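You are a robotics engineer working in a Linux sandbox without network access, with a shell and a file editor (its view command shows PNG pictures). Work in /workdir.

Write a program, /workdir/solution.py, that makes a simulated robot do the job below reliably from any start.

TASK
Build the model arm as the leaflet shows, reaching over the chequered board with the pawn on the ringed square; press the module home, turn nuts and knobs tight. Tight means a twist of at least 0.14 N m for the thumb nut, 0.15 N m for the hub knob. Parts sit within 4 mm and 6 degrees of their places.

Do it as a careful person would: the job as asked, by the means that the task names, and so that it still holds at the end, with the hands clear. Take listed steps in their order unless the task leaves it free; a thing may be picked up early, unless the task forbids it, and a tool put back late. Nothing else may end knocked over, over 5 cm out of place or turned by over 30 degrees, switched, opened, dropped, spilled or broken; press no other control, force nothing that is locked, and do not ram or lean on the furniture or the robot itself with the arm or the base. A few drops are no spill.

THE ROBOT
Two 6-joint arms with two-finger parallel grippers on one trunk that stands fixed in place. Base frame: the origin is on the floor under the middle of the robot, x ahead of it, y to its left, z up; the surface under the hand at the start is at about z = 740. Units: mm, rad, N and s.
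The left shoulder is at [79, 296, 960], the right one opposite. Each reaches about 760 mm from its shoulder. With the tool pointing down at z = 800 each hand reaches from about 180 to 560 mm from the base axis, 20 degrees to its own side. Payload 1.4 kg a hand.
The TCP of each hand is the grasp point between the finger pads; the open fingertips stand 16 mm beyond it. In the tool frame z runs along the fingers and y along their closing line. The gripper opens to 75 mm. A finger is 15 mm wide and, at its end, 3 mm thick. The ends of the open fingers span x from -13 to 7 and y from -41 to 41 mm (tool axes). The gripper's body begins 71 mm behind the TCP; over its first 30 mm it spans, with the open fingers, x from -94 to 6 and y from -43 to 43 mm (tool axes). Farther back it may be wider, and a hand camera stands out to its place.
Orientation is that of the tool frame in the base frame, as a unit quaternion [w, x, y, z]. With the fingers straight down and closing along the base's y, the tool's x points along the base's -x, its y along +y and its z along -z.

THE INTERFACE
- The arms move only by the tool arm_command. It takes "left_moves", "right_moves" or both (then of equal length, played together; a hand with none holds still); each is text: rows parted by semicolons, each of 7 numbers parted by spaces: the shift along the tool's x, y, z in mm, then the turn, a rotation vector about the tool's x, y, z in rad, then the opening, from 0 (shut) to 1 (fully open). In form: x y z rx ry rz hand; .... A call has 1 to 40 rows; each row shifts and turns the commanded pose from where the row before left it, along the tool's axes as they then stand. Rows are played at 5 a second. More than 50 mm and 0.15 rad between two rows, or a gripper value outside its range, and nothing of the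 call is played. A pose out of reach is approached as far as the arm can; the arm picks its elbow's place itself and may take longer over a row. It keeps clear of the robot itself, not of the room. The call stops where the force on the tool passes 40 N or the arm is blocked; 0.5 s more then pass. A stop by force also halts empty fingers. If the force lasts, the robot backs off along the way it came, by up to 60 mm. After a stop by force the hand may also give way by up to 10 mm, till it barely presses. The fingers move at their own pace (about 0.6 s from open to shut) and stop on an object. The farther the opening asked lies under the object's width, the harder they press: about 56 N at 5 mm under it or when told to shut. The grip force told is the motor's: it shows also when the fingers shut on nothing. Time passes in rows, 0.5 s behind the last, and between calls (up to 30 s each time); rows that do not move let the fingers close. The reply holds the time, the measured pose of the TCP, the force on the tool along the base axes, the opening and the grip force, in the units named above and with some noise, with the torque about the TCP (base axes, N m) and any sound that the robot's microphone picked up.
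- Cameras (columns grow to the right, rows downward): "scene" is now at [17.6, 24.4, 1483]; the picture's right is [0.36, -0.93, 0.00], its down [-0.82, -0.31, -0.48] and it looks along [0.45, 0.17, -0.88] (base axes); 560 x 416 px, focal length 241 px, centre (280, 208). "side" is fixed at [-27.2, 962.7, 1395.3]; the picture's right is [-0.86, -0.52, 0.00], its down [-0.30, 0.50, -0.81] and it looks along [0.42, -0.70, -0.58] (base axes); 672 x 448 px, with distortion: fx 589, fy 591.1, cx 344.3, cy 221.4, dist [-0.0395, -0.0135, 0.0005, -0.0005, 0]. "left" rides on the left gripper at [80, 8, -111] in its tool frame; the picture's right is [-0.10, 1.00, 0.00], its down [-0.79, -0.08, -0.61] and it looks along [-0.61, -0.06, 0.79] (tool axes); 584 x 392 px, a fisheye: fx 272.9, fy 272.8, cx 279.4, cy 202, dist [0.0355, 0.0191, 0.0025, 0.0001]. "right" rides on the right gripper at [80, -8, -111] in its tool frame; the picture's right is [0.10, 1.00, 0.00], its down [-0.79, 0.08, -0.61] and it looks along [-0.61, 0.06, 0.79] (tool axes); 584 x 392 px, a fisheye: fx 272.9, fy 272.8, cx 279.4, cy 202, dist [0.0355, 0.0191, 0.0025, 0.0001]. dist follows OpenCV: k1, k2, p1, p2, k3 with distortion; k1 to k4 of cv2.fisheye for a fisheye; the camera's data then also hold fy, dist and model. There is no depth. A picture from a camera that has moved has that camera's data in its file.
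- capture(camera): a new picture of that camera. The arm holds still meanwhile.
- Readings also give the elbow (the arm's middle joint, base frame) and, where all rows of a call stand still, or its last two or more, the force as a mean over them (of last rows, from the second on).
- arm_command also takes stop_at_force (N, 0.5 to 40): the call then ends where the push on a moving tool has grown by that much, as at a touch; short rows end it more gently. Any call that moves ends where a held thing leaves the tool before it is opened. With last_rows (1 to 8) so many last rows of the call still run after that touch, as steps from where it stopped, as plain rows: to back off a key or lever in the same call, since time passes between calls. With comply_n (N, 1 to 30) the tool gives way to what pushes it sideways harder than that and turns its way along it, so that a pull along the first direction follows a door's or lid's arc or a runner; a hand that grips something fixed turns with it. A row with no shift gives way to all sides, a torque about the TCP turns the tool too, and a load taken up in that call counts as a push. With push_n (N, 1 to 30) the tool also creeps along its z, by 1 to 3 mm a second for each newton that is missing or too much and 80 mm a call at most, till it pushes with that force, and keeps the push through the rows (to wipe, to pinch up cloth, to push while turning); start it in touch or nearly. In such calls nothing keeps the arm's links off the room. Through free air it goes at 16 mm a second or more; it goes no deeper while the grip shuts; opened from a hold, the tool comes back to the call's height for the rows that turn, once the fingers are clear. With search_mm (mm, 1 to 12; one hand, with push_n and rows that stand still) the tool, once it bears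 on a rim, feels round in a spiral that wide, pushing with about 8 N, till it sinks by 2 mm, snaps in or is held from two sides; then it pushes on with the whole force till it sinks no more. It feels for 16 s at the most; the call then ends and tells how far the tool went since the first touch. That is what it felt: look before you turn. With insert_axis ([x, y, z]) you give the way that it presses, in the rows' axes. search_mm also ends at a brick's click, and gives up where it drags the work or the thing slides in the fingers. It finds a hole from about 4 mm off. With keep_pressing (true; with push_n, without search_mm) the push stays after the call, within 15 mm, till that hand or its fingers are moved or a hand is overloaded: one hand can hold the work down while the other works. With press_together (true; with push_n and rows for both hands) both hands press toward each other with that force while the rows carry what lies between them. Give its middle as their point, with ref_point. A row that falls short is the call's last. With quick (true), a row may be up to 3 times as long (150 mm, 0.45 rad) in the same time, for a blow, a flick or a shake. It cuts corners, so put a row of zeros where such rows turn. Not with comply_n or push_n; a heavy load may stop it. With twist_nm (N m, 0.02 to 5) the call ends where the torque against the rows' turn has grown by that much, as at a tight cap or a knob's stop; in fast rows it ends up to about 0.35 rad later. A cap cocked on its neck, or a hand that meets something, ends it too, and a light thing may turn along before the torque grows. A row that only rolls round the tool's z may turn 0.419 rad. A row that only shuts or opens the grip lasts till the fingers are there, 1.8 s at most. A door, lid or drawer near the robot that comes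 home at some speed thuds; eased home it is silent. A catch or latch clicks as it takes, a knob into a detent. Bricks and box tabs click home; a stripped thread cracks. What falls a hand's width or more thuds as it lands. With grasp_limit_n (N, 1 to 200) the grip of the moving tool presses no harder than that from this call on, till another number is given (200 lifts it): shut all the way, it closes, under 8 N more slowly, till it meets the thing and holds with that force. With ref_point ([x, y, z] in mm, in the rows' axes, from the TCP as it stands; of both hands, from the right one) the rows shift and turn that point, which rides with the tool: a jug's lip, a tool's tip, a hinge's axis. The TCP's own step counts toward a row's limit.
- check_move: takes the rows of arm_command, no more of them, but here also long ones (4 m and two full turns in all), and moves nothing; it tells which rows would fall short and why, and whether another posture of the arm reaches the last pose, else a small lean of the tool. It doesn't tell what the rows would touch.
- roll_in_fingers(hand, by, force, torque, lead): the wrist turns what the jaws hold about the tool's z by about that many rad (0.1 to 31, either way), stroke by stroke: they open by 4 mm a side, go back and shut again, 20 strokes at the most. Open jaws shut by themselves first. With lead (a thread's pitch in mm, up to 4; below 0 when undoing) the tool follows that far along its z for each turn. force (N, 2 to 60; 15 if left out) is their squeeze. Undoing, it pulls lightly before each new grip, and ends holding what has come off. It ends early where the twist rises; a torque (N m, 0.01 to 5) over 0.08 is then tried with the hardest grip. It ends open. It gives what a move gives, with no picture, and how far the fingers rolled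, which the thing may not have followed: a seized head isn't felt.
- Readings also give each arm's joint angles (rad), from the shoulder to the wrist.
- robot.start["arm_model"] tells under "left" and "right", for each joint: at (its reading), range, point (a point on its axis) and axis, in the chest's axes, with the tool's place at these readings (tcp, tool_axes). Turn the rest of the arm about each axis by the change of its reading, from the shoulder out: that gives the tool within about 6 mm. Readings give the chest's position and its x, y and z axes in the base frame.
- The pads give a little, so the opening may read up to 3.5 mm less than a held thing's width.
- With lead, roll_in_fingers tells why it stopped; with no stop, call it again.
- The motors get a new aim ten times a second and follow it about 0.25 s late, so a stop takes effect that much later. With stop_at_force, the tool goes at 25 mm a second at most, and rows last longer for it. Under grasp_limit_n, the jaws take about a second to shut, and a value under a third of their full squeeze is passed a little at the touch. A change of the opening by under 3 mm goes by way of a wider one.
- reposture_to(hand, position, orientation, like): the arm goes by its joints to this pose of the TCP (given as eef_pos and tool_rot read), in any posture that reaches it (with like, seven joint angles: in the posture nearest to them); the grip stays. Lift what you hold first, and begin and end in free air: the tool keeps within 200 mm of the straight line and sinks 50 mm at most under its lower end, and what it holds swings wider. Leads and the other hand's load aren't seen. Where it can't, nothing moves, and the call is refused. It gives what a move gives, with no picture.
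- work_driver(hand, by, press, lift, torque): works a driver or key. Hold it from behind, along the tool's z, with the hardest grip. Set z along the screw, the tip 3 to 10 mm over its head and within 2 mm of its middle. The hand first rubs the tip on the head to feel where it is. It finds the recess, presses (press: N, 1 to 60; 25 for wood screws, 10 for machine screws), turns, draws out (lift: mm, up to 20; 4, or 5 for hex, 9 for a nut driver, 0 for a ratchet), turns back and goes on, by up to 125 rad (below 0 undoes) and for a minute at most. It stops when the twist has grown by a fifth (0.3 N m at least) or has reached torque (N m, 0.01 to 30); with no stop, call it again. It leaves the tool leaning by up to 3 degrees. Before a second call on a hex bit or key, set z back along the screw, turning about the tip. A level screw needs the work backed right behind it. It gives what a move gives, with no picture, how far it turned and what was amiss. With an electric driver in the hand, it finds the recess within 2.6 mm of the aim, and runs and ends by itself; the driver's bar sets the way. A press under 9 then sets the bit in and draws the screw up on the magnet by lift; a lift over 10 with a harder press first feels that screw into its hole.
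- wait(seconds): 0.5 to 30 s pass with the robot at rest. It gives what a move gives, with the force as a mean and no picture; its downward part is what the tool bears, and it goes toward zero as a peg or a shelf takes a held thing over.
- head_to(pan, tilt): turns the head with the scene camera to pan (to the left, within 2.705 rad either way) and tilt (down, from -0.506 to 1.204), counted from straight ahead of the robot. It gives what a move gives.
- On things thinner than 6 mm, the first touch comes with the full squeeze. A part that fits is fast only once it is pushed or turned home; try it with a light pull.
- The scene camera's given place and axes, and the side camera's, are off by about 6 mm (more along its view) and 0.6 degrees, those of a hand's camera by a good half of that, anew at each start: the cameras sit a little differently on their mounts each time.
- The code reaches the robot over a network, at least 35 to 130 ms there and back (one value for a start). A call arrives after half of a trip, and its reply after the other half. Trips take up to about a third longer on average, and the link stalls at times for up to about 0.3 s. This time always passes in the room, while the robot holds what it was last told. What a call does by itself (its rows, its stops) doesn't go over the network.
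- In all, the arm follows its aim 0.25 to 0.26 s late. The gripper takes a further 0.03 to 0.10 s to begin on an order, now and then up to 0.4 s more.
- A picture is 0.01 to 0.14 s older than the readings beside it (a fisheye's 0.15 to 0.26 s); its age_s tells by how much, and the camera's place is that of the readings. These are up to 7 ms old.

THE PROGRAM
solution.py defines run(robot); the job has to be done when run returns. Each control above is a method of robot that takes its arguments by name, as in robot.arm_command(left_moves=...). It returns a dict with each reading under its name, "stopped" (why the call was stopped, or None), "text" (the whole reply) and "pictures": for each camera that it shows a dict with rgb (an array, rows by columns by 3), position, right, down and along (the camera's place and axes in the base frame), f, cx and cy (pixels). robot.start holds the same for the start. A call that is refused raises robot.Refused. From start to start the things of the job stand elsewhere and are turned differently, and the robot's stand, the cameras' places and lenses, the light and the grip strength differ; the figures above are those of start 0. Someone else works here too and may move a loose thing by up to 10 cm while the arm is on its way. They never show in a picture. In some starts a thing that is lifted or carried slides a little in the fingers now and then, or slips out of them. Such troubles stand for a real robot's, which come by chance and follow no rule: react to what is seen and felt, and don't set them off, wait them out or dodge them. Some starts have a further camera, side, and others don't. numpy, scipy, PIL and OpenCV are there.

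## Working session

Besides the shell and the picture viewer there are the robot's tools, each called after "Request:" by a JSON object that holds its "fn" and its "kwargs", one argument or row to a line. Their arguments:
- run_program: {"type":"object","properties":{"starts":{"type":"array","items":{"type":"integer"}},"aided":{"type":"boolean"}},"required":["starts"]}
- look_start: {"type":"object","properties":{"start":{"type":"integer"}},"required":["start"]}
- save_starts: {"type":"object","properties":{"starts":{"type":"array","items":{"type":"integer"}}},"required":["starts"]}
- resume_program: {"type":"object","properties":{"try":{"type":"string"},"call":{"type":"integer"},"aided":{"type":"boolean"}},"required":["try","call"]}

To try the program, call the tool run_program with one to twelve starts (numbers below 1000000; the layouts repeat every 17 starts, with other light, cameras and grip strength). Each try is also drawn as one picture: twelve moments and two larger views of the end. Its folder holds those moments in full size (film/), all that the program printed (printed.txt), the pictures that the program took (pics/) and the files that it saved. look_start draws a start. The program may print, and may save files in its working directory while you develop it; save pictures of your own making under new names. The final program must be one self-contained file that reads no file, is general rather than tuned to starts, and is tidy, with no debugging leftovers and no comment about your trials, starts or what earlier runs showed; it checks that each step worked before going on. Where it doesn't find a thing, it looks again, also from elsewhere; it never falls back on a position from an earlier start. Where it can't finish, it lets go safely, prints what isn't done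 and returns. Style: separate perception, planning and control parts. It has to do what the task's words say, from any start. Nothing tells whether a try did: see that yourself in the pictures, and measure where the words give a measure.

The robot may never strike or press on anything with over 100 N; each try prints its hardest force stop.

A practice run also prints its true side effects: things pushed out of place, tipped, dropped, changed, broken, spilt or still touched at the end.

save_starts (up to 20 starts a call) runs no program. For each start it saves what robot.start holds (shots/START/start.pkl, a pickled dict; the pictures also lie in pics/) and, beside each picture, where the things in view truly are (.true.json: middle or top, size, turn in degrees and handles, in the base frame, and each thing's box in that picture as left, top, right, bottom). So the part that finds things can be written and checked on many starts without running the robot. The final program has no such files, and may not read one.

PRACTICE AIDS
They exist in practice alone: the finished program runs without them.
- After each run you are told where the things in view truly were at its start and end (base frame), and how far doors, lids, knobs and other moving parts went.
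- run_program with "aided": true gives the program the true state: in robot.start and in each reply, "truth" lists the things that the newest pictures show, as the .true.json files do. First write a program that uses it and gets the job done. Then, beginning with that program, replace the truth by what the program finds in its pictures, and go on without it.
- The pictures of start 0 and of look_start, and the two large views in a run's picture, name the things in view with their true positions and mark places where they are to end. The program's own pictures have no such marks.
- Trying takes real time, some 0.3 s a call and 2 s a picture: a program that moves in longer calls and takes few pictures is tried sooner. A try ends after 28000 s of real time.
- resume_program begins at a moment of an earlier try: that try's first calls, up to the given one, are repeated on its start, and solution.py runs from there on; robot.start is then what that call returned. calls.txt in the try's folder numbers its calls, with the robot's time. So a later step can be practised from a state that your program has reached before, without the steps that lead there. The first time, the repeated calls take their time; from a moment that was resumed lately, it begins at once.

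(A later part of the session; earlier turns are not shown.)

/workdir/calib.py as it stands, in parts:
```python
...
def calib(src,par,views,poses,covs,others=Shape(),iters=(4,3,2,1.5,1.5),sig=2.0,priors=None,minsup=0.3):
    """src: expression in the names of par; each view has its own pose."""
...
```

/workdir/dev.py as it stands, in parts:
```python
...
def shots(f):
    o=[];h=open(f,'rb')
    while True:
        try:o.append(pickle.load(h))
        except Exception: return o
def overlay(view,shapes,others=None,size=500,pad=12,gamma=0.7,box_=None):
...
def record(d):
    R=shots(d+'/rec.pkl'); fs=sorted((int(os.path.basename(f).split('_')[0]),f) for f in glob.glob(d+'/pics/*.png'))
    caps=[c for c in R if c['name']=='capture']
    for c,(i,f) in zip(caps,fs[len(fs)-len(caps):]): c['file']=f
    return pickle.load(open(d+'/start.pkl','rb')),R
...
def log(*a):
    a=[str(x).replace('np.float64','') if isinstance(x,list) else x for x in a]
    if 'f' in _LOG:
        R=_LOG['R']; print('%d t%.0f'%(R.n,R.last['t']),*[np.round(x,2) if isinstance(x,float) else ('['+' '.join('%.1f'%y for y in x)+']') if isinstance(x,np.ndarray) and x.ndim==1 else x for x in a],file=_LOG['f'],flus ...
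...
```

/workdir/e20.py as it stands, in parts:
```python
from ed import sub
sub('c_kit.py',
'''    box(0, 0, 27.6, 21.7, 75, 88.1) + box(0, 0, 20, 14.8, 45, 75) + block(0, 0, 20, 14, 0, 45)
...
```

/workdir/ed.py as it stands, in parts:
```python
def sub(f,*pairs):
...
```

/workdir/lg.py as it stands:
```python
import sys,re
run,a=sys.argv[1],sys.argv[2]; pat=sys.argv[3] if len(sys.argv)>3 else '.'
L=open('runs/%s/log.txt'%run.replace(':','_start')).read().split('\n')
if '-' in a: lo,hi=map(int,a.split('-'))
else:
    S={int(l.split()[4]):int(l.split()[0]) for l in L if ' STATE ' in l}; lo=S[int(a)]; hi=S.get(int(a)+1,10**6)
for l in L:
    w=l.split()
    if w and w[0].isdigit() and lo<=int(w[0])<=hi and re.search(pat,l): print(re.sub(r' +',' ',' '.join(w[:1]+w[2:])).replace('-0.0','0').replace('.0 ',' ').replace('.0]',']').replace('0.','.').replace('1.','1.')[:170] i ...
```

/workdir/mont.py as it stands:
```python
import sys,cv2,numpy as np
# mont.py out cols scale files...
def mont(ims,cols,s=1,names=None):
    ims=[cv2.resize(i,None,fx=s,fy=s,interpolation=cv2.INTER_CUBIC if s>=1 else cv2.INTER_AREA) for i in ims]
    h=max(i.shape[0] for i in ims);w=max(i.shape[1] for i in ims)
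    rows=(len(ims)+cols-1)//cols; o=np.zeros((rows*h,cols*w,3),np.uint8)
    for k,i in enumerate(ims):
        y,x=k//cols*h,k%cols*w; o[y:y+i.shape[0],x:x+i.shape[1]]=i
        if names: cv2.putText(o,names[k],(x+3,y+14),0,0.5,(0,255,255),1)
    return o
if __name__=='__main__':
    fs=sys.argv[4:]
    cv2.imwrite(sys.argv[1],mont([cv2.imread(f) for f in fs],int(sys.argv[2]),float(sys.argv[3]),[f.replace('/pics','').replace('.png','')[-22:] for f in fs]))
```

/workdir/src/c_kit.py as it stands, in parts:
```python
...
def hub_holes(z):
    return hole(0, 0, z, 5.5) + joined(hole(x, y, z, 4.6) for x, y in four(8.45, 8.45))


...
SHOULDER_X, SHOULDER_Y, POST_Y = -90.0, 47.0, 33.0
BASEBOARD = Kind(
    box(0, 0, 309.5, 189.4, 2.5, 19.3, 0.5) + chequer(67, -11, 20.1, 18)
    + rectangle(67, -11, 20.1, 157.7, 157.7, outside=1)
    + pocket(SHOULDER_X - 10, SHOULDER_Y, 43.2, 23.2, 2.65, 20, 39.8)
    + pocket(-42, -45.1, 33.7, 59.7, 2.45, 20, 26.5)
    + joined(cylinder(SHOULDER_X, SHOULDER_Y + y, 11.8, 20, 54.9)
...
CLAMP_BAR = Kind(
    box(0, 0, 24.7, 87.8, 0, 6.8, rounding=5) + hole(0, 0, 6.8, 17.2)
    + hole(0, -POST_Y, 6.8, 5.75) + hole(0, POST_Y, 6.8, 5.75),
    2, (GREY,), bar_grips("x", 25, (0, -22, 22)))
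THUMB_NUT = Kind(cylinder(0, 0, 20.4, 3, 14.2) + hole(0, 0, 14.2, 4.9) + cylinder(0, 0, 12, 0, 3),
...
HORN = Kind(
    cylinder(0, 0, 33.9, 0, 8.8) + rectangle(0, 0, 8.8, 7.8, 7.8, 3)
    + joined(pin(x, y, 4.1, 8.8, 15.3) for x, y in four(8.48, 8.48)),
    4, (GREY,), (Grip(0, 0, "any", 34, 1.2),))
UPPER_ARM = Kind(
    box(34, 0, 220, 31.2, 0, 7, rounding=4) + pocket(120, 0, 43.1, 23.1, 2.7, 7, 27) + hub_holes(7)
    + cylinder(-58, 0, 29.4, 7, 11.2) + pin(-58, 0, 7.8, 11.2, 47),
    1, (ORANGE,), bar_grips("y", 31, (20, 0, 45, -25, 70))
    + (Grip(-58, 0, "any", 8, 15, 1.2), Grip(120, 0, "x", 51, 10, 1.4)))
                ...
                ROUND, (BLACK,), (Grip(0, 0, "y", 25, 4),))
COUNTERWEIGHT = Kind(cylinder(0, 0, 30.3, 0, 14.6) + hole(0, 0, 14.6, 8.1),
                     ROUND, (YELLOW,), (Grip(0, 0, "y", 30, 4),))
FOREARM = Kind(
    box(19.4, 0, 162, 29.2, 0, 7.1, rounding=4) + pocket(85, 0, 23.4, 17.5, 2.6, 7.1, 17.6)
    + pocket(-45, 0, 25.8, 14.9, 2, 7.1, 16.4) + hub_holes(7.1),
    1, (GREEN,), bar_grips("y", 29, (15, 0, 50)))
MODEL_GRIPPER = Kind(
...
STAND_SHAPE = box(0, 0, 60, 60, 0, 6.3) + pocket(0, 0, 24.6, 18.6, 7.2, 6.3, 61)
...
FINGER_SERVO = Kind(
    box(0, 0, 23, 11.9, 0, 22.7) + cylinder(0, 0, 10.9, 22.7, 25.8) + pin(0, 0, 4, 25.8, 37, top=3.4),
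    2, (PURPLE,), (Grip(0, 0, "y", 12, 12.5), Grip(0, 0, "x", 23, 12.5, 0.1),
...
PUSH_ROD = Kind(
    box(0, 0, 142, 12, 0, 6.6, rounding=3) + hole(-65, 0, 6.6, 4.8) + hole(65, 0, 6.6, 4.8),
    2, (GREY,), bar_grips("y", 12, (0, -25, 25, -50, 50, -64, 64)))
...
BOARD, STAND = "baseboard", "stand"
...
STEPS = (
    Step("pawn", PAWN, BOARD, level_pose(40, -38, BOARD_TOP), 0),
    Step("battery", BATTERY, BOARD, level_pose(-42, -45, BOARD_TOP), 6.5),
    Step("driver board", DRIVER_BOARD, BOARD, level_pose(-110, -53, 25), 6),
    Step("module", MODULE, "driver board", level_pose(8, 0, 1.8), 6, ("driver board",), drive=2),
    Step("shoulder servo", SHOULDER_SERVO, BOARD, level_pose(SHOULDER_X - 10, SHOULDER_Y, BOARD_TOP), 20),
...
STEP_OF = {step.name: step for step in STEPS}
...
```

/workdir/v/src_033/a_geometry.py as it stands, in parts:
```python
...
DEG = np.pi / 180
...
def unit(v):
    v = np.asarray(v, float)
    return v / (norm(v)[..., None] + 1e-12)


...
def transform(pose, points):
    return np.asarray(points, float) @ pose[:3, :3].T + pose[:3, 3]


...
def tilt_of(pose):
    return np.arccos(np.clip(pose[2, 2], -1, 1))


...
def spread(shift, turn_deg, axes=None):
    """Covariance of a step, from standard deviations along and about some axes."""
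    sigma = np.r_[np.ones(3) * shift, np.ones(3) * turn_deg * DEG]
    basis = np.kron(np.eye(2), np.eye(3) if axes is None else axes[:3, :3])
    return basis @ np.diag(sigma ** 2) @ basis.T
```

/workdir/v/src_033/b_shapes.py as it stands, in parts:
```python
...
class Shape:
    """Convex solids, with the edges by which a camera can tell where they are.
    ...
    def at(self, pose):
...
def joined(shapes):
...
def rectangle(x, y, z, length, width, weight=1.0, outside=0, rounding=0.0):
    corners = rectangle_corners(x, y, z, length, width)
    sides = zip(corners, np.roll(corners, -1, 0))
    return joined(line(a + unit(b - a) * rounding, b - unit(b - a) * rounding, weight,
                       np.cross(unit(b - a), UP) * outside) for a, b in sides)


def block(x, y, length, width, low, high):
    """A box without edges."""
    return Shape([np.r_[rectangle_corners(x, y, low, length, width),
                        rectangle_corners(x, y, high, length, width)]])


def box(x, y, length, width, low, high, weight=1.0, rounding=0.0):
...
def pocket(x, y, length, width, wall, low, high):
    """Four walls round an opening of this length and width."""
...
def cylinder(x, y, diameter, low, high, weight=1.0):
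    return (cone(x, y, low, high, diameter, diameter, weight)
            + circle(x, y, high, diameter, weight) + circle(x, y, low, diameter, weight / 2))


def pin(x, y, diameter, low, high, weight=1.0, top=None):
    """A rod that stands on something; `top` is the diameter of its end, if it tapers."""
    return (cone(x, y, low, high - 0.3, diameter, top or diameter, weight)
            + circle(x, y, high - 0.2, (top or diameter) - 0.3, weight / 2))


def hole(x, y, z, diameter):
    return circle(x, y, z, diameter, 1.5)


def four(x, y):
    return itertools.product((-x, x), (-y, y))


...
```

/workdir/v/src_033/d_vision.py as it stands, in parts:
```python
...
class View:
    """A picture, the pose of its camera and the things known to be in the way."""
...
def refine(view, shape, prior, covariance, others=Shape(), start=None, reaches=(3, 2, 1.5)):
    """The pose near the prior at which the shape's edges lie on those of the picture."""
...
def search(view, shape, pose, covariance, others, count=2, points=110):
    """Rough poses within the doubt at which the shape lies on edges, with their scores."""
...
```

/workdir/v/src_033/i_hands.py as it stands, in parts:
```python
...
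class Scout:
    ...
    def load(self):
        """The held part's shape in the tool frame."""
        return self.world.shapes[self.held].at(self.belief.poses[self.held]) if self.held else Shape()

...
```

```bash
cd /workdir; cat > t110.py <<'EOF'
import glob,re,numpy as np,collections
E=collections.defaultdict(list)
for d in sorted(glob.glob('runs/02[9]_*')+glob.glob('runs/03[012]_*')):
    L=open(d+'/log.txt').read().split('\n')
    for i,l in enumerate(L):
        m=re.search(r'truth (.*) err \[(.*?)\].*tilt (\d+)',l)
        if m and ' line ' in L[i+1]+L[i+2] and 'misfit' not in L[i-1]:
            e=np.array(m[2].split(),float); n=l.split()[0]
            up=[x.split('UPSET ')[1] for x in L[i-8:i] if 'UPSET' in x and x.startswith(n+' ')]
            j=i+1; rubs=0
            while j<len(L) and ' see ' not in L[j]: rubs+=bool(re.search('feel r[1-9]',L[j])); j+=1
            E[m[1]].append((np.hypot(*e[:2]),int(m[3]),rubs))
            if np.hypot(*e[:2])>2.7 or int(m[3])>4 or rubs>5: print(d[5:],n,m[1],e,'tilt',m[3],'rubs',rubs,up)
for k,v in E.items():
    v=np.array(v); print(k,len(v),'err',v[:,0].mean().round(1),v[:,0].max().round(1),'tilt',v[:,1].mean().round(1),'rubs',v[:,2].mean().round(1),v[:,2].max())
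EOF
python t110.py
```

```text
029_start104 484 shoulder horn [-0.2  0.3  0.6  0.5] tilt 1 rubs 8 []
029_start104 777 forearm [-2.7 -0.8  1.1 -0.3] tilt 1 rubs 1 []
029_start112 628 elbow horn [-0.6 -0.3  0.3  0.5] tilt 1 rubs 7 []
029_start113 366 shoulder horn [-1.  -0.7  1.1 -0.4] tilt 1 rubs 7 []
029_start114 484 upper arm [-0.7  0.7  1.1  0.3] tilt 1 rubs 6 []
029_start116 502 shoulder horn [-0.2 -0.7  0.1  0.3] tilt 1 rubs 7 []
029_start133 218 clamp bar [-1.   0.5  0.8 -0.2] tilt 0 rubs 7 []
030_start139 586 elbow horn [-0.2 -0.4  0.2 -0.6] tilt 0 rubs 7 []
030_start140 145 shoulder servo [271.  -51.   64.2 -38.1] tilt 0 rubs 2 []
030_start140 591 elbow servo [ -24.8 -119.7  109.3    2.2] tilt 0 rubs 0 []
030_start152 170 clamp bar [ 0.5 -0.3  2.3  0.3] tilt 1 rubs 7 []
030_start167 766 forearm [-2.8  0.   1.1 -0.7] tilt 1 rubs 2 []
031_start171 610 first counterweight [ 0.4 -1.   0.4 -0. ] tilt 2 rubs 7 []
031_start172 511 shoulder horn [-0.9  0.   0.4 -0.3] tilt 0 rubs 7 []
031_start173 429 shoulder horn [-2.6 -1.3  0.6 -0.5] tilt 0 rubs 7 []
031_start177 894 model gripper [ 2.8  0.2 -1.3  0. ] tilt 0 rubs 0 []
031_start181 511 first counterweight [-0.1 -0.1  1.4  0. ] tilt 3 rubs 6 []
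031_start183 800 push rod [-0.7  0.6  3.6  0. ] tilt 0 rubs 7 ['model gripper']
031_start183 817 push rod [-1.5  0.3  1.5  0.5] tilt 1 rubs 7 []
031_start183 834 push rod [-0.9  0.4  1.4 -0.4] tilt 1 rubs 7 []
031_start183 848 push rod [-1.5  0.3  1.4  0.3] tilt 1 rubs 8 []
032_start175 531 shoulder horn [-0.3 -0.6  0.1 -1.7] tilt 1 rubs 6 []
pawn 46 err 0.8 1.6 tilt 0.9 rubs 0.0 0.0
battery 36 err 0.6 1.1 tilt 0.3 rubs 0.4 2.0
driver board 36 err 0.8 1.6 tilt 0.3 rubs 0.2 2.0
shoulder servo 36 err 8.3 275.8 tilt 0.3 rubs 0.1 2.0
clamp bar 36 err 0.8 1.6 tilt 0.4 rubs 1.4 7.0
shoulder horn 37 err 0.8 2.9 tilt 0.7 rubs 2.4 8.0
upper arm 35 err 0.7 1.9 tilt 0.7 rubs 0.4 6.0
first counterweight 36 err 0.8 2.1 tilt 1.5 rubs 0.7 7.0
second counterweight 35 err 0.8 1.8 tilt 0.7 rubs 0.2 3.0
elbow servo 35 err 4.3 122.2 tilt 0.7 rubs 0.2 3.0
elbow horn 35 err 0.7 1.8 tilt 0.8 rubs 1.1 7.0
forearm 35 err 1.5 2.8 tilt 1.0 rubs 0.5 3.0
model gripper 32 err 1.2 2.8 tilt 1.2 rubs 0.5 5.0
finger servo 33 err 0.9 2.5 tilt 1.5 rubs 0.2 3.0
push rod 34 err 1.0 2.3 tilt 0.8 rubs 1.2 8.0
```

```bash
cd /workdir; python lg.py 031:183 17-19 'see (forearm|model|finger|push)|UPSET|misfit|truth|==' | cut -c1-150 | sed -n 8,42p; python lg.py 031:183 19 'feel' | cut -c1-90 | sed -n '1,9p;26,40p'
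```

```text
805 feel r0 [.9 -.3 4.1 .1 -0 0] .87 0 [0 0 0]
806 feel r0 [.6 .4 4.2 -.4 -.5 .1] 2.58 0 [.5 -.2 0]
807 feel r1.5 [1.1 .8 3.9 .1 -.3 -.2] .98 .8 [.5 .1 0]
808 feel r2.5 [1 -1.4 3.9 .1 -.3 -.3] 2.02 1.29 [1 .3 0]
809 feel r3.5 [2.4 -.2 3.9 .1 -.3 .5] 2.78 1.36 [.9 -.2 0]
810 feel r4.5 [.2 -1.2 3.4 -.3 -.5 .9] .83 1.13 [1.4 -.6 0]
811 feel r5.5 [3.7 -1 3.7 .3 .1 1.1] 2.62 1.68 [1.4 -.6 0]
812 feel r6.5 [.5 .7 3.8 -.8 -.9 1.6] 1.78 1.51 [1.8 -.6 0]
813 feel r7.5 [2.3 -3 3.1 .3 -.2 1.3] 1.82 1.68 [1.8 -.7 0]
852 feel r0 [-.2 .2 12.2 -.2 -.5 0] 1.86 0 [0 0 0]
853 feel r1.5 [-.2 -1 12.8 -.3 -.5 -.2] 1.63 .8 [.1 -.1 0]
854 feel r2.5 [-.4 -1.3 12.4 -.3 -.3 .2] .26 .8 [-.1 .6 0]
855 feel r3.5 [.8 -.5 12.2 -.6 -.4 .4] .69 1.18 [.1 .4 0]
856 feel r4.5 [-1.5 1 12.4 -.5 -.7 1.2] .86 1.38 [.3 1.5 0]
857 feel r5.5 [1.4 -.8 12.1 -0 .2 1.3] 1.72 1.52 [-.3 .6 0]
858 feel r6.5 [-4.8 2.4 5.9 -.5 .6 1.7] .01 1.31 [.6 .6 0]
859 feel r0 [-2.9 -.1 1.9 -.8 -.2 .4] 1.55 0 [-1.4 .7 0]
860 feel r1.5 [-3.3 0 2.1 -.3 -.3 -.1] -.65 .8 [-2.1 .3 0]
861 feel r2.5 [-3.9 -1.1 1.8 -.2 -.4 -.2] 1.46 1.94 [-2.6 -0 0]
```

```bash
cd /workdir; awk '$1>=770' runs/031_start183/log.txt | grep -E 'see (forearm|model|finger|push)|UPSET|misfit|truth|==' | sed -E 's/([ \[-])0\./\1./g; s/ t[0-9]+ +/ /; s/ board \[4.*//' | cut -c1-130 | head -44
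```

```text
770 see finger servo .75/0.75 n153 s2 [-.7 -.2 1.0 -.5 .2 1.4] 
777 see forearm .56/0.72 n195 s6 [-1.6 .4 1.1 .3 -.1 -.1] [-4.7 .7 .8 3.0 -2.5 .1]
777 UPSET forearm
777 see finger servo .76/0.76 n96 s2 [-1.7 .2 .9 .4 .9 .1] 
777 truth finger servo err [.9 .3 1.6 .2] in board [38.0 94.0 186.0] yaw 92.0 tilt 4
789 see forearm .71/0.71 n149 s3 [-2.9 .7 -.5 -.1 -.4 -.1] 
789 see finger servo .72/0.73 n111 s3 [-.9 .2 .9 -.6 1.4 1.0] 
789 misfit True [.2 .4 1.1]
789 truth finger servo err [-.3 .9 .1 .6] in board [38.0 89.0 162.0] yaw 92.0 tilt 2
789 == push rod  [('left', (0.3), (0, 0, 'y', 12, 1.2, (0.0), .0, .0), 16)]
792 see push rod .81/0.81 n99 s1 [.9 .8 .2 .0 .1 -.2] 
800 see forearm .69/0.69 n86 s5 [-.4 -.2 -1.1 .4 -.1 .4] 
800 see finger servo .00/0.00 n0 s0 [.0 .0 .0 .0 .0 .0] 
800 see model gripper .36/0.68 n84 s13 [-.3 -.2 2.3 -.4 1.7 -.3] [.0 -1.3 4.4 -1.0 4.3 -.8]
800 UPSET model gripper
800 see push rod .80/0.81 n69 s1 [-.3 -.1 .6 -.1 .5 -.0] 
800 truth push rod err [-.7 .6 3.6 .0] in board [39.0 20.0 191.0] yaw -88.0 tilt 0
817 see forearm .58/0.71 n77 s4 [4.0 -.4 .4 -.1 .6 .7] [4.1 -.1 -1.3 3.5 4.2 .8]
817 see finger servo .00/0.00 n0 s0 [.0 .0 .0 .0 .0 .0] 
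817 see model gripper .62/0.63 n77 s13 [-.3 .7 2.0 .7 2.1 .7] 
817 see push rod .79/0.80 n69 s0 [-.2 -.0 .3 -.1 .2 -.1] 
817 truth push rod err [-1.5 .3 1.5 .5] in
834 see forearm .72/0.73 n75 s2 [2.0 .4 -.3 .4 .2 .3] 
834 see finger servo .00/0.00 n0 s0 [.0 .0 .0 .0 .0 .0] 
834 see model gripper .59/0.68 n75 s23 [-.9 -1.4 1.5 -.9 -2.5 .1] [-1.9 -3.5 2.5 -2.2 -2.2 -.1]
834 see push rod .80/0.80 n69 s0 [-.1 -.0 .2 -.1 .1 .0] 
834 truth push rod err [-.9 .4 1.4 -.4] in
848 see forearm .70/0.77 n78 s2 [.7 -.3 -.6 .6 .2 -.8] [1.6 .1 -3.2 1.1 3.0 -.6]
848 see finger servo .00/0.00 n0 s0 [.0 .0 .0 .0 .0 .0] 
848 see model gripper .61/0.71 n80 s16 [-1.0 -.6 1.8 -.5 -2.0 .1] [-2.2 -2.6 4.2 -1.8 -1.7 -1.3]
848 see push rod .81/0.82 n69 s0 [.0 .1 -.0 -.0 -.1 .0] 
848 truth push rod err [-1.5 .3 1.4 .3] in
865 see forearm .60/0.63 n183 s1 [-.5 .0 -.8 .6 .2 .1] [-.6 .4 -2.0 3.9 2.4 .2]
865 see finger servo .60/0.66 n47 s2 [.5 -.4 -.6 .1 -.0 -.7] [-2.5 -4.1 -1.2 -3.4 -3.3 -.1]
865 see model gripper .65/0.63 n61 s3 [-.5 -.1 .2 .2 -.7 .1] 
865 see push rod .81/0.84 n130 s13 [-2.6 -.5 2.2 .5 -1.2 -.2] [-3.8 -.5 4.3 -.0 -.1 -.2]
865 misfit True [1.2 1.2 1.5]
865 truth push rod err [-.6 .4 .2 .3] in
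867 see forearm .58/0.69 n165 s7 [.0 -.1 -.9 .6 .1 .1] [-.2 .4 -1.9 5.1 1.8 .2]
879 see forearm .66/0.68 n163 s3 [.1 .0 -.5 .1 .4 1.4] 
879 truth forearm err [-.3 -.4 -.4 .4] in
```

```bash
cd /workdir; cat > t111.py <<'EOF'
from dev import *
SH={s.name:s.kind.shape for s in STEPS}|{BOARD:BASEBOARD.shape,STAND:STAND_SHAPE}
out=[]
for d in sorted(glob.glob('runs/03[01]_*')):
    if d.endswith('140'): continue
    start,R=record(d); F=shots(d+'/fits.pkl'); C={c['n']:c for c in R}
    S=sorted((int(l.split()[3]),int(l.split()[4])) for l in open(d+'/log.txt') if ' STATE ' in l)
    for f in F:
        if f[1]!=BOARD:
            (k,p),=C[f[0]]['reply']['pictures'].items()
            out.append(dict(d=d[5:],n=f[0],thing=f[1],file=C[f[0]]['file'],p=p,f=f,step=max([i for n,i in S if n<f[0]]+[0]),w=C[f[0]]['reply'].get(k+'_gripper_width'),g=C[f[0]]['reply'].get(k+'_grip_force')))
pickle.dump(out,open('v/all_views.pkl','wb')); print(len(out))
EOF
python t111.py; cat > t112.py <<'EOF'
from calib import *
A=pickle.load(open('v/all_views.pkl','rb'))
def mk(o):
    v=View(dict(o['p'],rgb=cv2.imread(o['file'])[...,::-1]),o['f'][2]); v.hand=Shape(o['f'][5]); return v
if __name__=='__main__':
    sel=[o for o in A if o['thing']=='forearm' and o['d']=='031_start183']
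    print([(o['n'],o['step'],round(o['f'][4],2)) for o in sel])
    ims=[]
    for o in [sel[0],sel[1]]+[o for o in sel if o['n'] in (777,789,800,867)]:
        ims.append(overlay(mk(o),[FOREARM.shape.at(o['f'][3])],size=520,pad=2)[::-1,::-1])
    cv2.imwrite('v/a.png',np.vstack([np.hstack(ims[:3]),np.hstack(ims[3:])]))
EOF
python t112.py | sed 's/np.float64//g'
```

```text
2894
[(590, 15, (0.8)), (605, 15, (0.75)), (613, 15, (0.71)), (624, 15, (0.73)), (633, 16, (0.75)), (644, 16, (0.76)), (672, 16, (0.7)), (694, 16, (0.69)), (715, 16, (0.69)), (729, 16, (0.67)), (740, 16, (0.7)), (750, 17, (0.64)), (766, 17, (0.7)), (768, 17, (0.56)), (777, 18, (0.72)), (789, 18, (0.71)), (800, 19, (0.69)), (817, 19, (0.58)), (834, 19, (0.72)), (848, 19, (0.7)), (865, 19, (0.6)), (867, 19, (0.58)), (879, 19, (0.66))]
```

View /workdir/v/a.png

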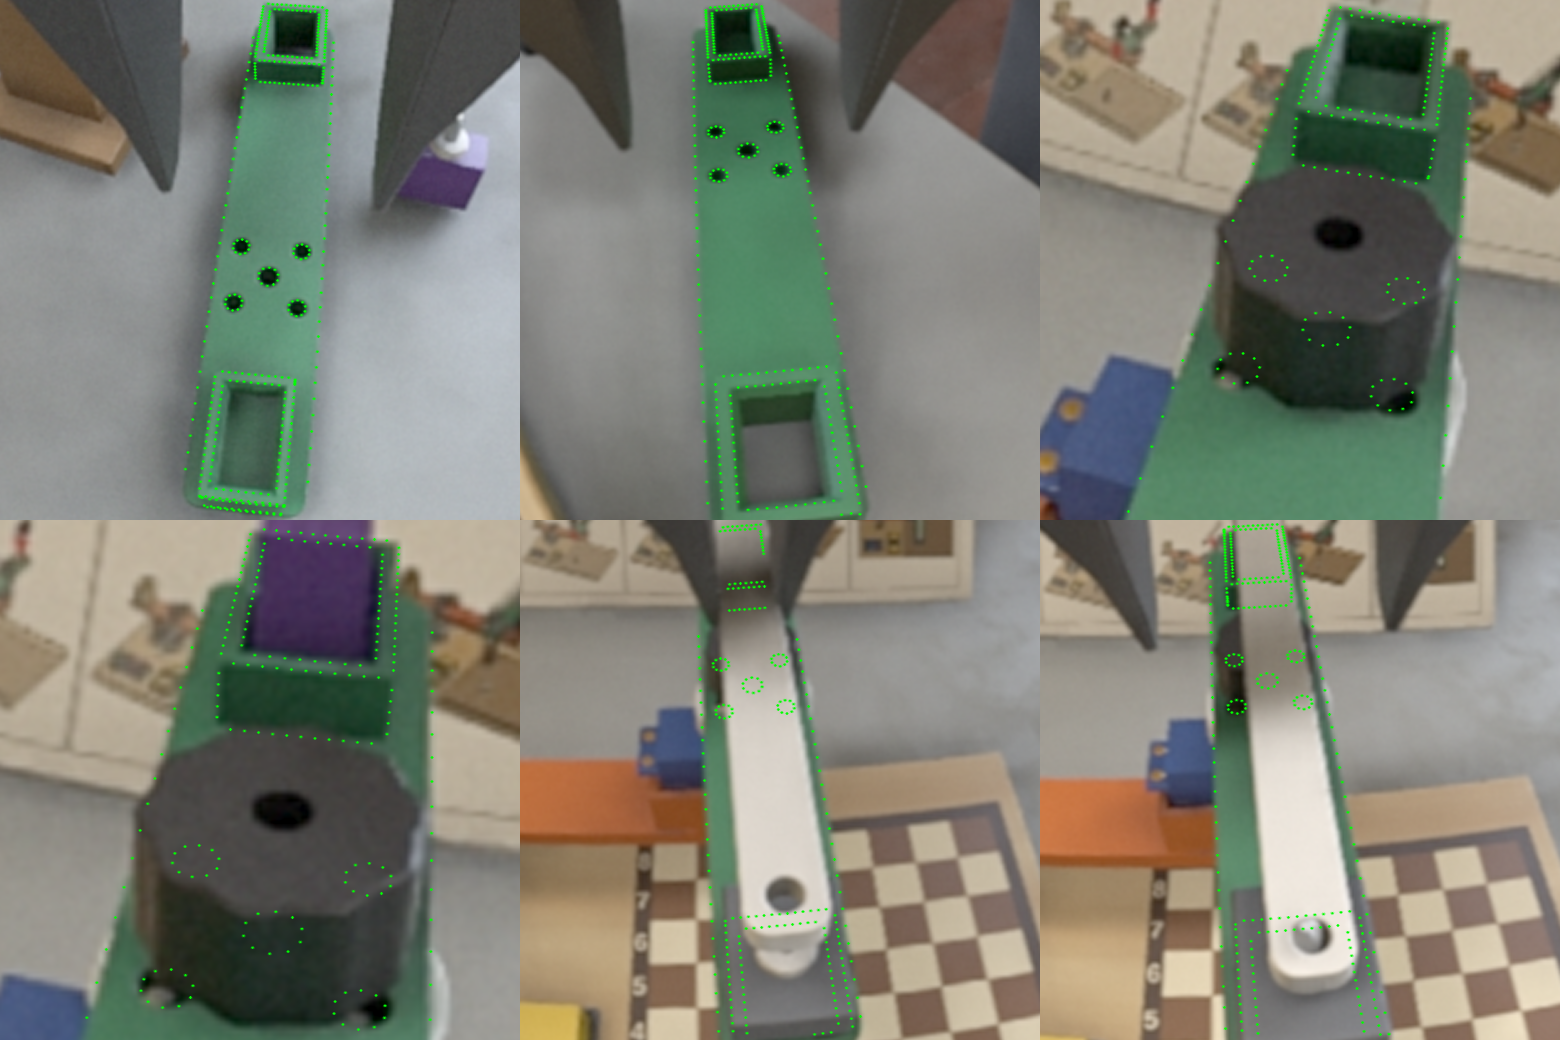

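```bash
cd /workdir; grep -h -o '"name": "\(forearm\|upper arm\|finger servo\|push rod\|servo horn\|clamp bar\)"[^}]*"size": [^]]*' shots/0/pics/*scene.true.json | sed 's/"centre.*"size"//'; cat > t113.py <<'EOF'
from t112 import *
sel=[o for o in A if o['thing']=='forearm' and o['step']<=18 and o['f'][4]>0.55]
src='box(cx,0,L,W,z0,z1,rounding=4)+pocket(gx,0,gl,gw,gt,z1,gh)+pocket(sx,0,sl,sw,st,z1,sh)+hole(0,0,zh,5.5)+joined(hole(x,y,zh,hd) for x,y in four(hs,hs))'
par=dict(cx=19.4,L=162,W=29.2,z0=0,z1=7.1,gx=85,gl=23.4,gw=17.5,gt=2.6,gh=17.6,sx=-45,sl=25.8,sw=14.9,st=2,sh=16.4,zh=7.1,hd=4.6,hs=8.45)
for name,S in (('table',[o for o in sel if o['f'][3][2,3]<745]),('mounted',[o for o in sel if o['step']>=16][::3])):
    oth=[]
    for o in S:
        s=Shape()
        if o['step']>=16: s+=cylinder(0,0,27,7.2,27)
        if o['step']>=18 or o['step']==17 and (o['g'] or 0)<5: s+=block(85,0,29,23,17.5,31)
        oth.append(s.at(o['f'][3]))
    print(name,len(S))
    calib(src,par,[mk(o) for o in S],[o['f'][3] for o in S],[spread(1,0.7)]*len(S),oth,iters=(2,1.5,1.5),sig=0.5)
EOF
time python t113.py
```

```text
"name": "clamp bar", : [25.0, 88.0, 7.0
"name": "servo horn", : [34.0, 34.0, 15.0
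"name": "upper arm", : [220.0, 31.0, 47.0
"name": "servo horn", : [34.0, 34.0, 15.0
"name": "forearm", : [162.0, 29.0, 18.0
"name": "finger servo", : [23.0, 12.0, 37.0
"name": "push rod", : [142.0, 12.0, 7.0
table 37
cx=18.95(0.15) L=162.09(0.21) W=28.85(0.04) z0=-0.11(0.20) z1=7.45(0.18) gx=85.02(0.15) gl=23.61(0.04) gw=17.62(0.03) gt=2.61(0.01) gh=17.41(0.17) sx=-45.02(0.19) sl=26.00(0.05) sw=15.03(0.03) st=1.89(0.01) sh=16.30(0.17) zh=7.10(0.50) hd=4.60(0.50) hs=8.45(0.50) | support [0.66 0.8  0.89]
mounted 82
cx=19.25(0.06) L=162.24(0.15) W=28.78(0.03) z0=-0.42(0.13) z1=7.34(0.12) gx=85.11(0.07) gl=23.64(0.03) gw=17.60(0.02) gt=2.61(0.01) gh=17.49(0.12) sx=-45.13(0.06) sl=25.95(0.05) sw=14.89(0.03) st=1.94(0.02) sh=16.37(0.12) zh=7.31(0.12) hd=5.13(0.11) hs=8.43(0.05) | support [0.48 0.77 0.86]
real	0m10.794s
user	0m9.703s
sys	0m0.250s
```

```bash
cd /workdir; cat > t114.py <<'EOF'
from t112 import *
def go(names,src,par,cond,occ=lambda o:Shape(),N=70):
    S=[o for o in A if o['thing'] in names and cond(o) and o['f'][4]>0.55]; S=S[::max(1,len(S)//N)]
    print(names[0],len(S),' '.join('%s=%g'%a for a in par.items()))
    calib(src,par,[mk(o) for o in S],[o['f'][3] for o in S],[spread(0.7,0.6)]*len(S),[occ(o).at(o['f'][3]) for o in S],iters=(2,1.5,1.5),sig=0.5)
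tab=lambda o:o['f'][3][2,3]<745
go(['forearm'],'box(cx,0,162,W,0,z1,rounding=4)+pocket(85,0,gl,gw,gt,z1,17.5)+pocket(-45,0,sl,sw,st,z1,sh)+hole(0,0,z1,ch)+joined(hole(x,y,z1,hd) for x,y in four(hs,hs))',dict(cx=19.4,W=29.2,z1=7.1,gl=23.4,gw=17.5,gt=2.6,sl=25.8,sw=14.9,st=2,sh=16.4,ch=5.5,hd=4.6,hs=8.45),lambda o:o['step']<=15)
go(['upper arm'],'box(cx,0,220,W,0,z1,rounding=4)+pocket(120,0,pl,pw,pt,z1,ph)+hole(0,0,z1,ch)+joined(hole(x,y,z1,hd) for x,y in four(hs,hs))+cylinder(-58,0,cd,z1,c1)+pin(-58,0,pd,c1,47)',dict(cx=34,W=31.2,z1=7,pl=43.1,pw=23.1,pt=2.7,ph=27,ch=5.5,hd=4.6,hs=8.45,cd=29.4,c1=11.2,pd=7.8),lambda o:o['step']<=9)
go(['push rod'],'box(0,0,L,W,0,z1,rounding=3)+hole(-65,0,z1,hd)+hole(65,0,z1,hd)',dict(L=142,W=12,z1=6.6,hd=4.8),lambda o:True)
go(['finger servo'],'box(0,0,L,W,0,z1)+cylinder(0,0,cd,z1,c1)+pin(0,0,pd,c1,37,top=pt)',dict(L=23,W=11.9,z1=22.7,cd=10.9,c1=25.8,pd=4,pt=3.4),lambda o:o['step']<=18)
go(['shoulder horn','elbow horn'],'cylinder(0,0,D,0,z1)+rectangle(0,0,z1,s,s,3)+joined(pin(x,y,pd,z1,p1) for x,y in four(hs,hs))',dict(D=33.9,z1=8.8,s=7.8,pd=4.1,p1=15.3,hs=8.48),lambda o:tab(o) or o['step'] in (8,14) and (o['g'] or 0)>5)
go(['clamp bar'],'box(0,0,W,L,0,z1,rounding=5)+hole(0,0,z1,D)+hole(0,-33,z1,d)+hole(0,33,z1,d)',dict(W=24.7,L=87.8,z1=6.8,D=17.2,d=5.75),lambda o:o['step']<=5)
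go(['first counterweight','second counterweight'],'cylinder(0,0,D,0,z1)+hole(0,0,z1,d)',dict(D=30.3,z1=14.6,d=8.1),lambda o:tab(o) or (o['g'] or 0)>5)
EOF
time python t114.py
```

```text
forearm 79 cx=19.4 W=29.2 z1=7.1 gl=23.4 gw=17.5 gt=2.6 sl=25.8 sw=14.9 st=2 sh=16.4 ch=5.5 hd=4.6 hs=8.45
cx=19.07(0.03) W=28.81(0.01) z1=7.19(0.03) gl=23.57(0.02) gw=17.60(0.01) gt=2.60(0.01) sl=25.92(0.03) sw=14.97(0.02) st=1.88(0.01) sh=16.21(0.04) ch=5.48(0.03) hd=4.65(0.02) hs=8.49(0.01) | support [0.67 0.81 0.9 ]
upper arm 65 cx=34 W=31.2 z1=7 pl=43.1 pw=23.1 pt=2.7 ph=27 ch=5.5 hd=4.6 hs=8.45 cd=29.4 c1=11.2 pd=7.8
cx=33.96(0.04) W=31.04(0.02) z1=7.54(0.06) pl=43.42(0.06) pw=23.30(0.03) pt=2.65(0.02) ph=27.56(0.07) ch=5.43(0.03) hd=4.59(0.01) hs=8.49(0.01) cd=29.32(0.02) c1=12.00(0.07) pd=7.88(0.01) | support [0.68 0.82 0.91]
push rod 124 L=142 W=12 z1=6.6 hd=4.8
L=142.04(0.04) W=12.09(0.01) z1=6.55(0.04) hd=5.31(0.01) | support [0.64 0.88 0.96]
finger servo 69 L=23 W=11.9 z1=22.7 cd=10.9 c1=25.8 pd=4 pt=3.4
L=22.95(0.04) W=11.96(0.02) z1=22.97(0.03) cd=10.92(0.03) c1=25.83(0.04) pd=4.05(0.06) pt=3.38(0.06) | support [0.58 0.76 0.85]
shoulder horn 55 D=33.9 z1=8.8 s=7.8 pd=4.1 p1=15.3 hs=8.48
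D=33.88(0.03) z1=8.81(0.04) s=7.96(0.02) pd=4.29(0.02) p1=14.99(0.05) hs=8.47(0.01) | support [0.72 0.8  0.9 ]
clamp bar 72 W=24.7 L=87.8 z1=6.8 D=17.2 d=5.75
W=24.88(0.02) L=87.78(0.04) z1=6.63(0.04) D=17.30(0.02) d=6.01(0.02) | support [0.67 0.82 0.94]
first counterweight 61 D=30.3 z1=14.6 d=8.1
D=30.18(0.03) z1=14.97(0.05) d=8.49(0.02) | support [0.67 0.8  0.89]
real	0m29.527s
user	0m28.148s
sys	0m0.455s
```

```bash
cd /workdir; python - <<'EOF'
from dev import *
pickle.dump({s.name:(s.kind.shape.solids,s.kind.shape.edges,s.kind.shape.cones) for s in STEPS},open('v/old_shapes.pkl','wb'))
EOF
cat > e21.py <<'EOF'
from ed import sub
sub('c_kit.py',
'for x, y in four(8.45, 8.45))','for x, y in four(8.48, 8.48))',
'''    box(19.4, 0, 162, 29.2, 0, 7.1, rounding=4) + pocket(85, 0, 23.4, 17.5, 2.6, 7.1, 17.6)
    + pocket(-45, 0, 25.8, 14.9, 2, 7.1, 16.4) + hub_holes(7.1),
''','''    box(19.1, 0, 162, 28.8, 0, 7.2, rounding=4) + pocket(85, 0, 23.6, 17.6, 2.6, 7.2, 17.5)
    + pocket(-45, 0, 25.9, 15, 1.9, 7.2, 16.2) + hub_holes(7.2),
''',
'''    box(34, 0, 220, 31.2, 0, 7, rounding=4) + pocket(120, 0, 43.1, 23.1, 2.7, 7, 27) + hub_holes(7)
    + cylinder(-58, 0, 29.4, 7, 11.2) + pin(-58, 0, 7.8, 11.2, 47),
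''','''    box(34, 0, 220, 31.05, 0, 7.2, rounding=4) + pocket(120, 0, 43.4, 23.3, 2.65, 7.2, 27.2) + hub_holes(7.2)
    + cylinder(-58, 0, 29.3, 7.2, 11.7) + pin(-58, 0, 7.9, 11.7, 46.8),
''',
'hole(-65, 0, 6.6, 4.8) + hole(65, 0, 6.6, 4.8)','hole(-65, 0, 6.6, 5.3) + hole(65, 0, 6.6, 5.3)',
'rectangle(0, 0, 8.8, 7.8, 7.8, 3)','rectangle(0, 0, 8.8, 7.95, 7.95, 3)',
'pin(x, y, 4.1, 8.8, 15.3)','pin(x, y, 4.25, 8.8, 15)',
'''    box(0, 0, 24.7, 87.8, 0, 6.8, rounding=5) + hole(0, 0, 6.8, 17.2)
    + hole(0, -POST_Y, 6.8, 5.75) + hole(0, POST_Y, 6.8, 5.75),
''','''    box(0, 0, 24.9, 87.8, 0, 6.7, rounding=5) + hole(0, 0, 6.7, 17.3)
    + hole(0, -POST_Y, 6.7, 6) + hole(0, POST_Y, 6.7, 6),
''',
'cylinder(0, 0, 30.3, 0, 14.6) + hole(0, 0, 14.6, 8.1)','cylinder(0, 0, 30.2, 0, 14.9) + hole(0, 0, 14.9, 8.5)',
'box(0, 0, 23, 11.9, 0, 22.7) + cylinder(0, 0, 10.9, 22.7, 25.8)','box(0, 0, 23, 11.95, 0, 22.9) + cylinder(0, 0, 10.9, 22.9, 25.8)')
EOF
python e21.py; cat > t115.py <<'EOF'
from t112 import *
OLD={k:Shape(*v) for k,v in pickle.load(open('v/old_shapes.pkl','rb')).items()}
for name in ('forearm','upper arm','push rod','shoulder horn','clamp bar','first counterweight','finger servo'):
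    S=[o for o in A if o['thing']==name and o['f'][3][2,3]<745 and o['f'][4]>0.55][:40]; R=[]
    for o in S:
        v=mk(o); P=o['f'][3]; row=[]
        for sh in (OLD[name],STEP_OF[name].kind.shape):
            f=refine(v,sh,P,spread(3,3)); m=transform(P,sh.middle); d=transform(f.pose,sh.middle)-m
            row+=[f.support,d@unit(m-v.eye),tilt_of(f.pose)/DEG]
        R.append(row)
    R=np.array(R); print('%-20s'%name,len(S),'support,depth,tilt old',R.mean(0)[:3],'new',R.mean(0)[3:],'sd depth',R.std(0)[[1,4]])
EOF
python t115.py
```

```text
forearm              37 support,depth,tilt old [ 0.8  -0.18  0.31] new [ 0.82 -0.23  0.3 ] sd depth [0.17 0.35]
upper arm            23 support,depth,tilt old [ 0.82 -0.19  0.33] new [ 0.83 -0.26  0.34] sd depth [0.21 0.29]
push rod             40 support,depth,tilt old [ 0.85 -0.3   1.21] new [ 0.86 -0.03  1.15] sd depth [0.8  0.75]
shoulder horn        25 support,depth,tilt old [ 0.78 -0.01  0.58] new [0.79 0.07 0.58] sd depth [0.2  0.23]
clamp bar            28 support,depth,tilt old [ 0.86 -0.26  0.74] new [0.86 0.33 0.67] sd depth [0.72 0.54]
first counterweight  26 support,depth,tilt old [ 0.78 -0.17  1.53] new [ 0.8  -0.01  1.52] sd depth [0.28 0.34]
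finger servo         26 support,depth,tilt old [ 0.77 -0.4   0.64] new [ 0.78 -0.06  0.66] sd depth [0.26 0.21]
```

```bash
cd /workdir; diff -rq src v/src_033; grep -n "def resting_place" -A14 src/g_planning.py; cat src/h_arms.py | sed -n 1,176p
```

```text
Files src/c_kit.py and v/src_033/c_kit.py differ
326:    def resting_place(self, kind, side, grasp, width, table):
327-        """The best spot on the table for a part that a hand holds by this grasp, or None."""
328-        def cost(spot):
329-            tool = spot.pose @ grasp
330-            return (reach_cost(self.reaches[side], tool, kind.shape.height + HOVER)
331-                    + self.opening_at(tool, width, FULL_OPENING)[0])
332-
333-        for lie in lies_of(kind):
334-            spot = min(free_spots(lie, self.things, table, 1), key=cost, default=None)
335-            if spot and cost(spot) < np.inf:
336-                return spot
337-        return None
338-
339-    def vantage(self, side, tool, hull, blinds, camera, marks):
340-        """A tool pose near this one from which its camera sees the marks past the blinds."""
# =============================================================================
# Control: moving the arms
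# =============================================================================

ROW_SHIFT, ROW_TURN, CALL_ROWS = 46.0, 0.145, 40
ERROR_PACE = 0.018  # rad a row by which the error of a joint's reading can change
JOINT_STIFFNESS = np.array([80, 80, 80, 10, 10, 10.0])  # N m per rad
LARGEST_TRIM = np.r_[12, 12, 14, np.full(3, 3 * DEG)]


class Setback(Exception):
    """Something has not gone as planned; the step can be taken up again."""


class OutOfReach(Setback):
    """An arm has stopped short of a pose."""


def eased(count):
    """Shares of a way for rows that start and end gently."""
    weights = np.r_[0.5, np.ones(max(count - 1, 0)), 0.5, 0.2]
    return np.cumsum(weights) / weights.sum()


def rows_between(start, end, shift=ROW_SHIFT, turn=ROW_TURN):
    step = step_between(start, end)
    return int(max(norm(step[:3]) / shift, norm(step[3:]) / turn)) + 1


def straight(start, end, shares):
    return [stepped(start, step_between(start, end) * share) for share in shares]


class Arms:
    """Sends rows to the robot and keeps the belief abreast of its readings.

    An arm's trim is the step by which its command has lately led its reading in free air.
    """

    def __init__(self, robot):
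        start = robot.start
        chest = make_pose(start["chest position"], orthonormal(np.transpose(start["chest axes"])))
        self.robot, self.reply = robot, start
        self.kinematics = {side: Kinematics(start["arm_model"][side], chest) for side in SIDES}
        self.belief = Belief(self.kinematics)
        self.commands = {side: self.reading(side) for side in SIDES}
        self.trims = {side: np.zeros(6) for side in SIDES}
        self.openings = {side: min(self.width(side), FULL_OPENING) for side in SIDES}
        self.heard_snap = False
        self._take(start)

    def joints(self, side):
        return np.array(self.reply[f"{side}_joint angles"])[MOVING_JOINTS]

    def reading(self, side):
        return make_pose(self.reply[f"{side}_eef_pos"],
                         self.kinematics[side].forward(self.joints(side))[:3, :3])

    def width(self, side):
        return self.reply[f"{side}_gripper_width"]

    def lift_force(self, side):
        """The upward force on the tool, as the shoulder bears it: the elbow's friction drops out."""
        arm, force = self.kinematics[side], self.reply[f"{side}_force"]
        points = arm.chain(self.joints(side))[0]
        lever = points[4] - points[1]
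        return force[2] - arm.outward(points[4]) @ force * lever[2] / norm(lever[:2])

    def _take(self, reply):
        self.reply = reply
        self.heard_snap |= any(sound in reply["text"].partition("heard:")[2] for sound in ("snap", "click"))
        for side in SIDES:
            force = self.lift_force(side)
            self.belief.arm_moved(side, self.reading(side), self.joints(side),
                                  UP * (force - np.clip(force, -2, 1.5)))

    def play(self, paths, **options):
        """Commands each given hand through its poses, which are meant as readings."""
        sides, last, poses = list(paths), [self.commands[side] for side in paths], []
        turn = ROW_TURN * (3 if options.get("quick") else 1)
        for goals in zip(*(map(self.kinematics[side].unstretched, path) for side, path in paths.items())):
            count = max(max(rows_between(a, b, ROW_SHIFT, turn), self._rows_to_keep_true(side, a, b))
                        for side, a, b in zip(sides, last, goals))
            poses += zip(*(straight(a, b, np.arange(1, count + 1) / count) for a, b in zip(last, goals)))
            last = goals
        for first in range(0, len(poses), CALL_ROWS):
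            self._call(dict(zip(sides, zip(*poses[first:first + CALL_ROWS]))), options)

    def _rows_to_keep_true(self, side, start, end):
        """How many rows a move needs so that the true joints keep up with their readings."""
        joints = self.kinematics[side].joints([start, end])
        if np.isnan(joints).any():
            return 1
        return int(np.ptp([self.belief.joint_errors(side, row) for row in joints], axis=0).max() / ERROR_PACE) + 1

    def _call(self, paths, options):
        moves = {}
        for side, poses in paths.items():
            steps = [inverse(a) @ b for a, b in zip((self.commands[side], *poses), poses)]
            rows = [np.r_[step[:3, 3], rotation_vector(step), self.openings[side] / FULL_OPENING]
                    for step in steps]
            moves[f"{side}_moves"] = "; ".join(" ".join(f"{value:.5f}" for value in row) for row in rows)
        try:
            reply = self.robot.arm_command(**moves, **options)
        except self.robot.Refused as refusal:
            raise Setback(refusal) from refusal
        self.commands.update({side: make_pose(poses[-1][:3, 3], orthonormal(poses[-1][:3, :3]))
                              for side, poses in paths.items()})
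        self._take(reply)
        if reply["stopped"] or "approached as far as" in reply["text"]:
            self.commands.update({side: self.reading(side) for side in paths})
            self.trims.update({side: np.zeros(6) for side in paths})
            raise Setback(reply["stopped"]) if reply["stopped"] else OutOfReach("a pose was out of reach")

    def sweep(self, goals):
        """Takes hands to readings by turning their joints evenly."""
        ways = {side: (self.kinematics[side], self.joints(side), self.kinematics[side].joints(goal))
                for side, goal in goals.items()}
        shares = eased(max(self._rows_for(*way) for way in ways.values()))
        self.play({side: [arm.forward(first + (last - first) * share) for share in (*shares, 1, 1)]
                   for side, (arm, first, last) in ways.items()})

    @staticmethod
    def _rows_for(arm, first, last):
        poses = [arm.forward(joints) for joints in np.linspace(first, last, 5)]
        return max(rows_between(a, b, ROW_SHIFT / 4.6, ROW_TURN / 4.1) for a, b in itertools.pairwise(poses))

    def follow(self, side, corners, goal):
        """Passes through rows of joint angles, and ends with the tool truly at the goal."""
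        arm, poses = self.kinematics[side], []
        for first, last in itertools.pairwise(corners):
            poses += [arm.forward(first + (last - first) * share)
                      for share in eased(self._rows_for(arm, first, last))]
        end = stepped(self.belief.reading_for(side, goal), self.trims[side] / 2)
        rest = step_between(poses[-1], end)
        self.play({side: [stepped(pose, rest * (i + 1) / len(poses)) for i, pose in enumerate(poses)]
                   + [end]})
        self.retrim(side, 0.8)

    def retrim(self, side, gain):
        """Updates the trim; what lasts of it is an error in the tally of the commands."""
        lead = step_between(self.reading(side), self.commands[side])
        self.trims[side] += gain * (lead.clip(-LARGEST_TRIM, LARGEST_TRIM) - self.trims[side])
        lasting = 0.12 * self.trims[side]
        self.commands[side] = stepped(self.commands[side], -lasting)
        self.trims[side] -= lasting

    def command_for(self, side, tool):
        """The command that takes the tool to a true pose."""
        return stepped(self.belief.reading_for(side, tool), self.trims[side])

    def glide(self, side, command, pace, rest=0):
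        """Goes straight to a command at `pace` mm a row, then rests for some rows."""
        count = rows_between(self.commands[side], command, pace, 0.1)
        shares = eased(count) if count > 2 else (0.5, 1)
        self.play({side: straight(self.commands[side], command, shares) + [command] * rest})

    def move(self, side, tool, pace=15.0, rest=0, free=True):
        """Takes the tool straight to a true pose; `free` tells that nothing will be in its way."""
        self.glide(side, self.command_for(side, tool), pace, rest)
        if free:
            self.retrim(side, 0.7)

    def set_opening(self, side, opening, **options):
        self.openings[side] = opening
        self.play({side: [self.commands[side]]}, **options)

    def relax(self, side):
        """Brings the command back to where the tool is, so that it barely presses."""
        self.glide(side, stepped(self.reading(side), self.trims[side] / 2), 12)

    def sag(self, side, point):
        """The step of the command that makes a tool at rest press down by 1 N more at a point."""
        jacobian = self.kinematics[side].jacobian_and_load(self.joints(side))[0]
        wrench = np.r_[-UP, np.cross(point - self.belief.tool(side)[:3, 3], -UP)] / 1000
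        return jacobian @ (jacobian.T @ wrench / JOINT_STIFFNESS)
```

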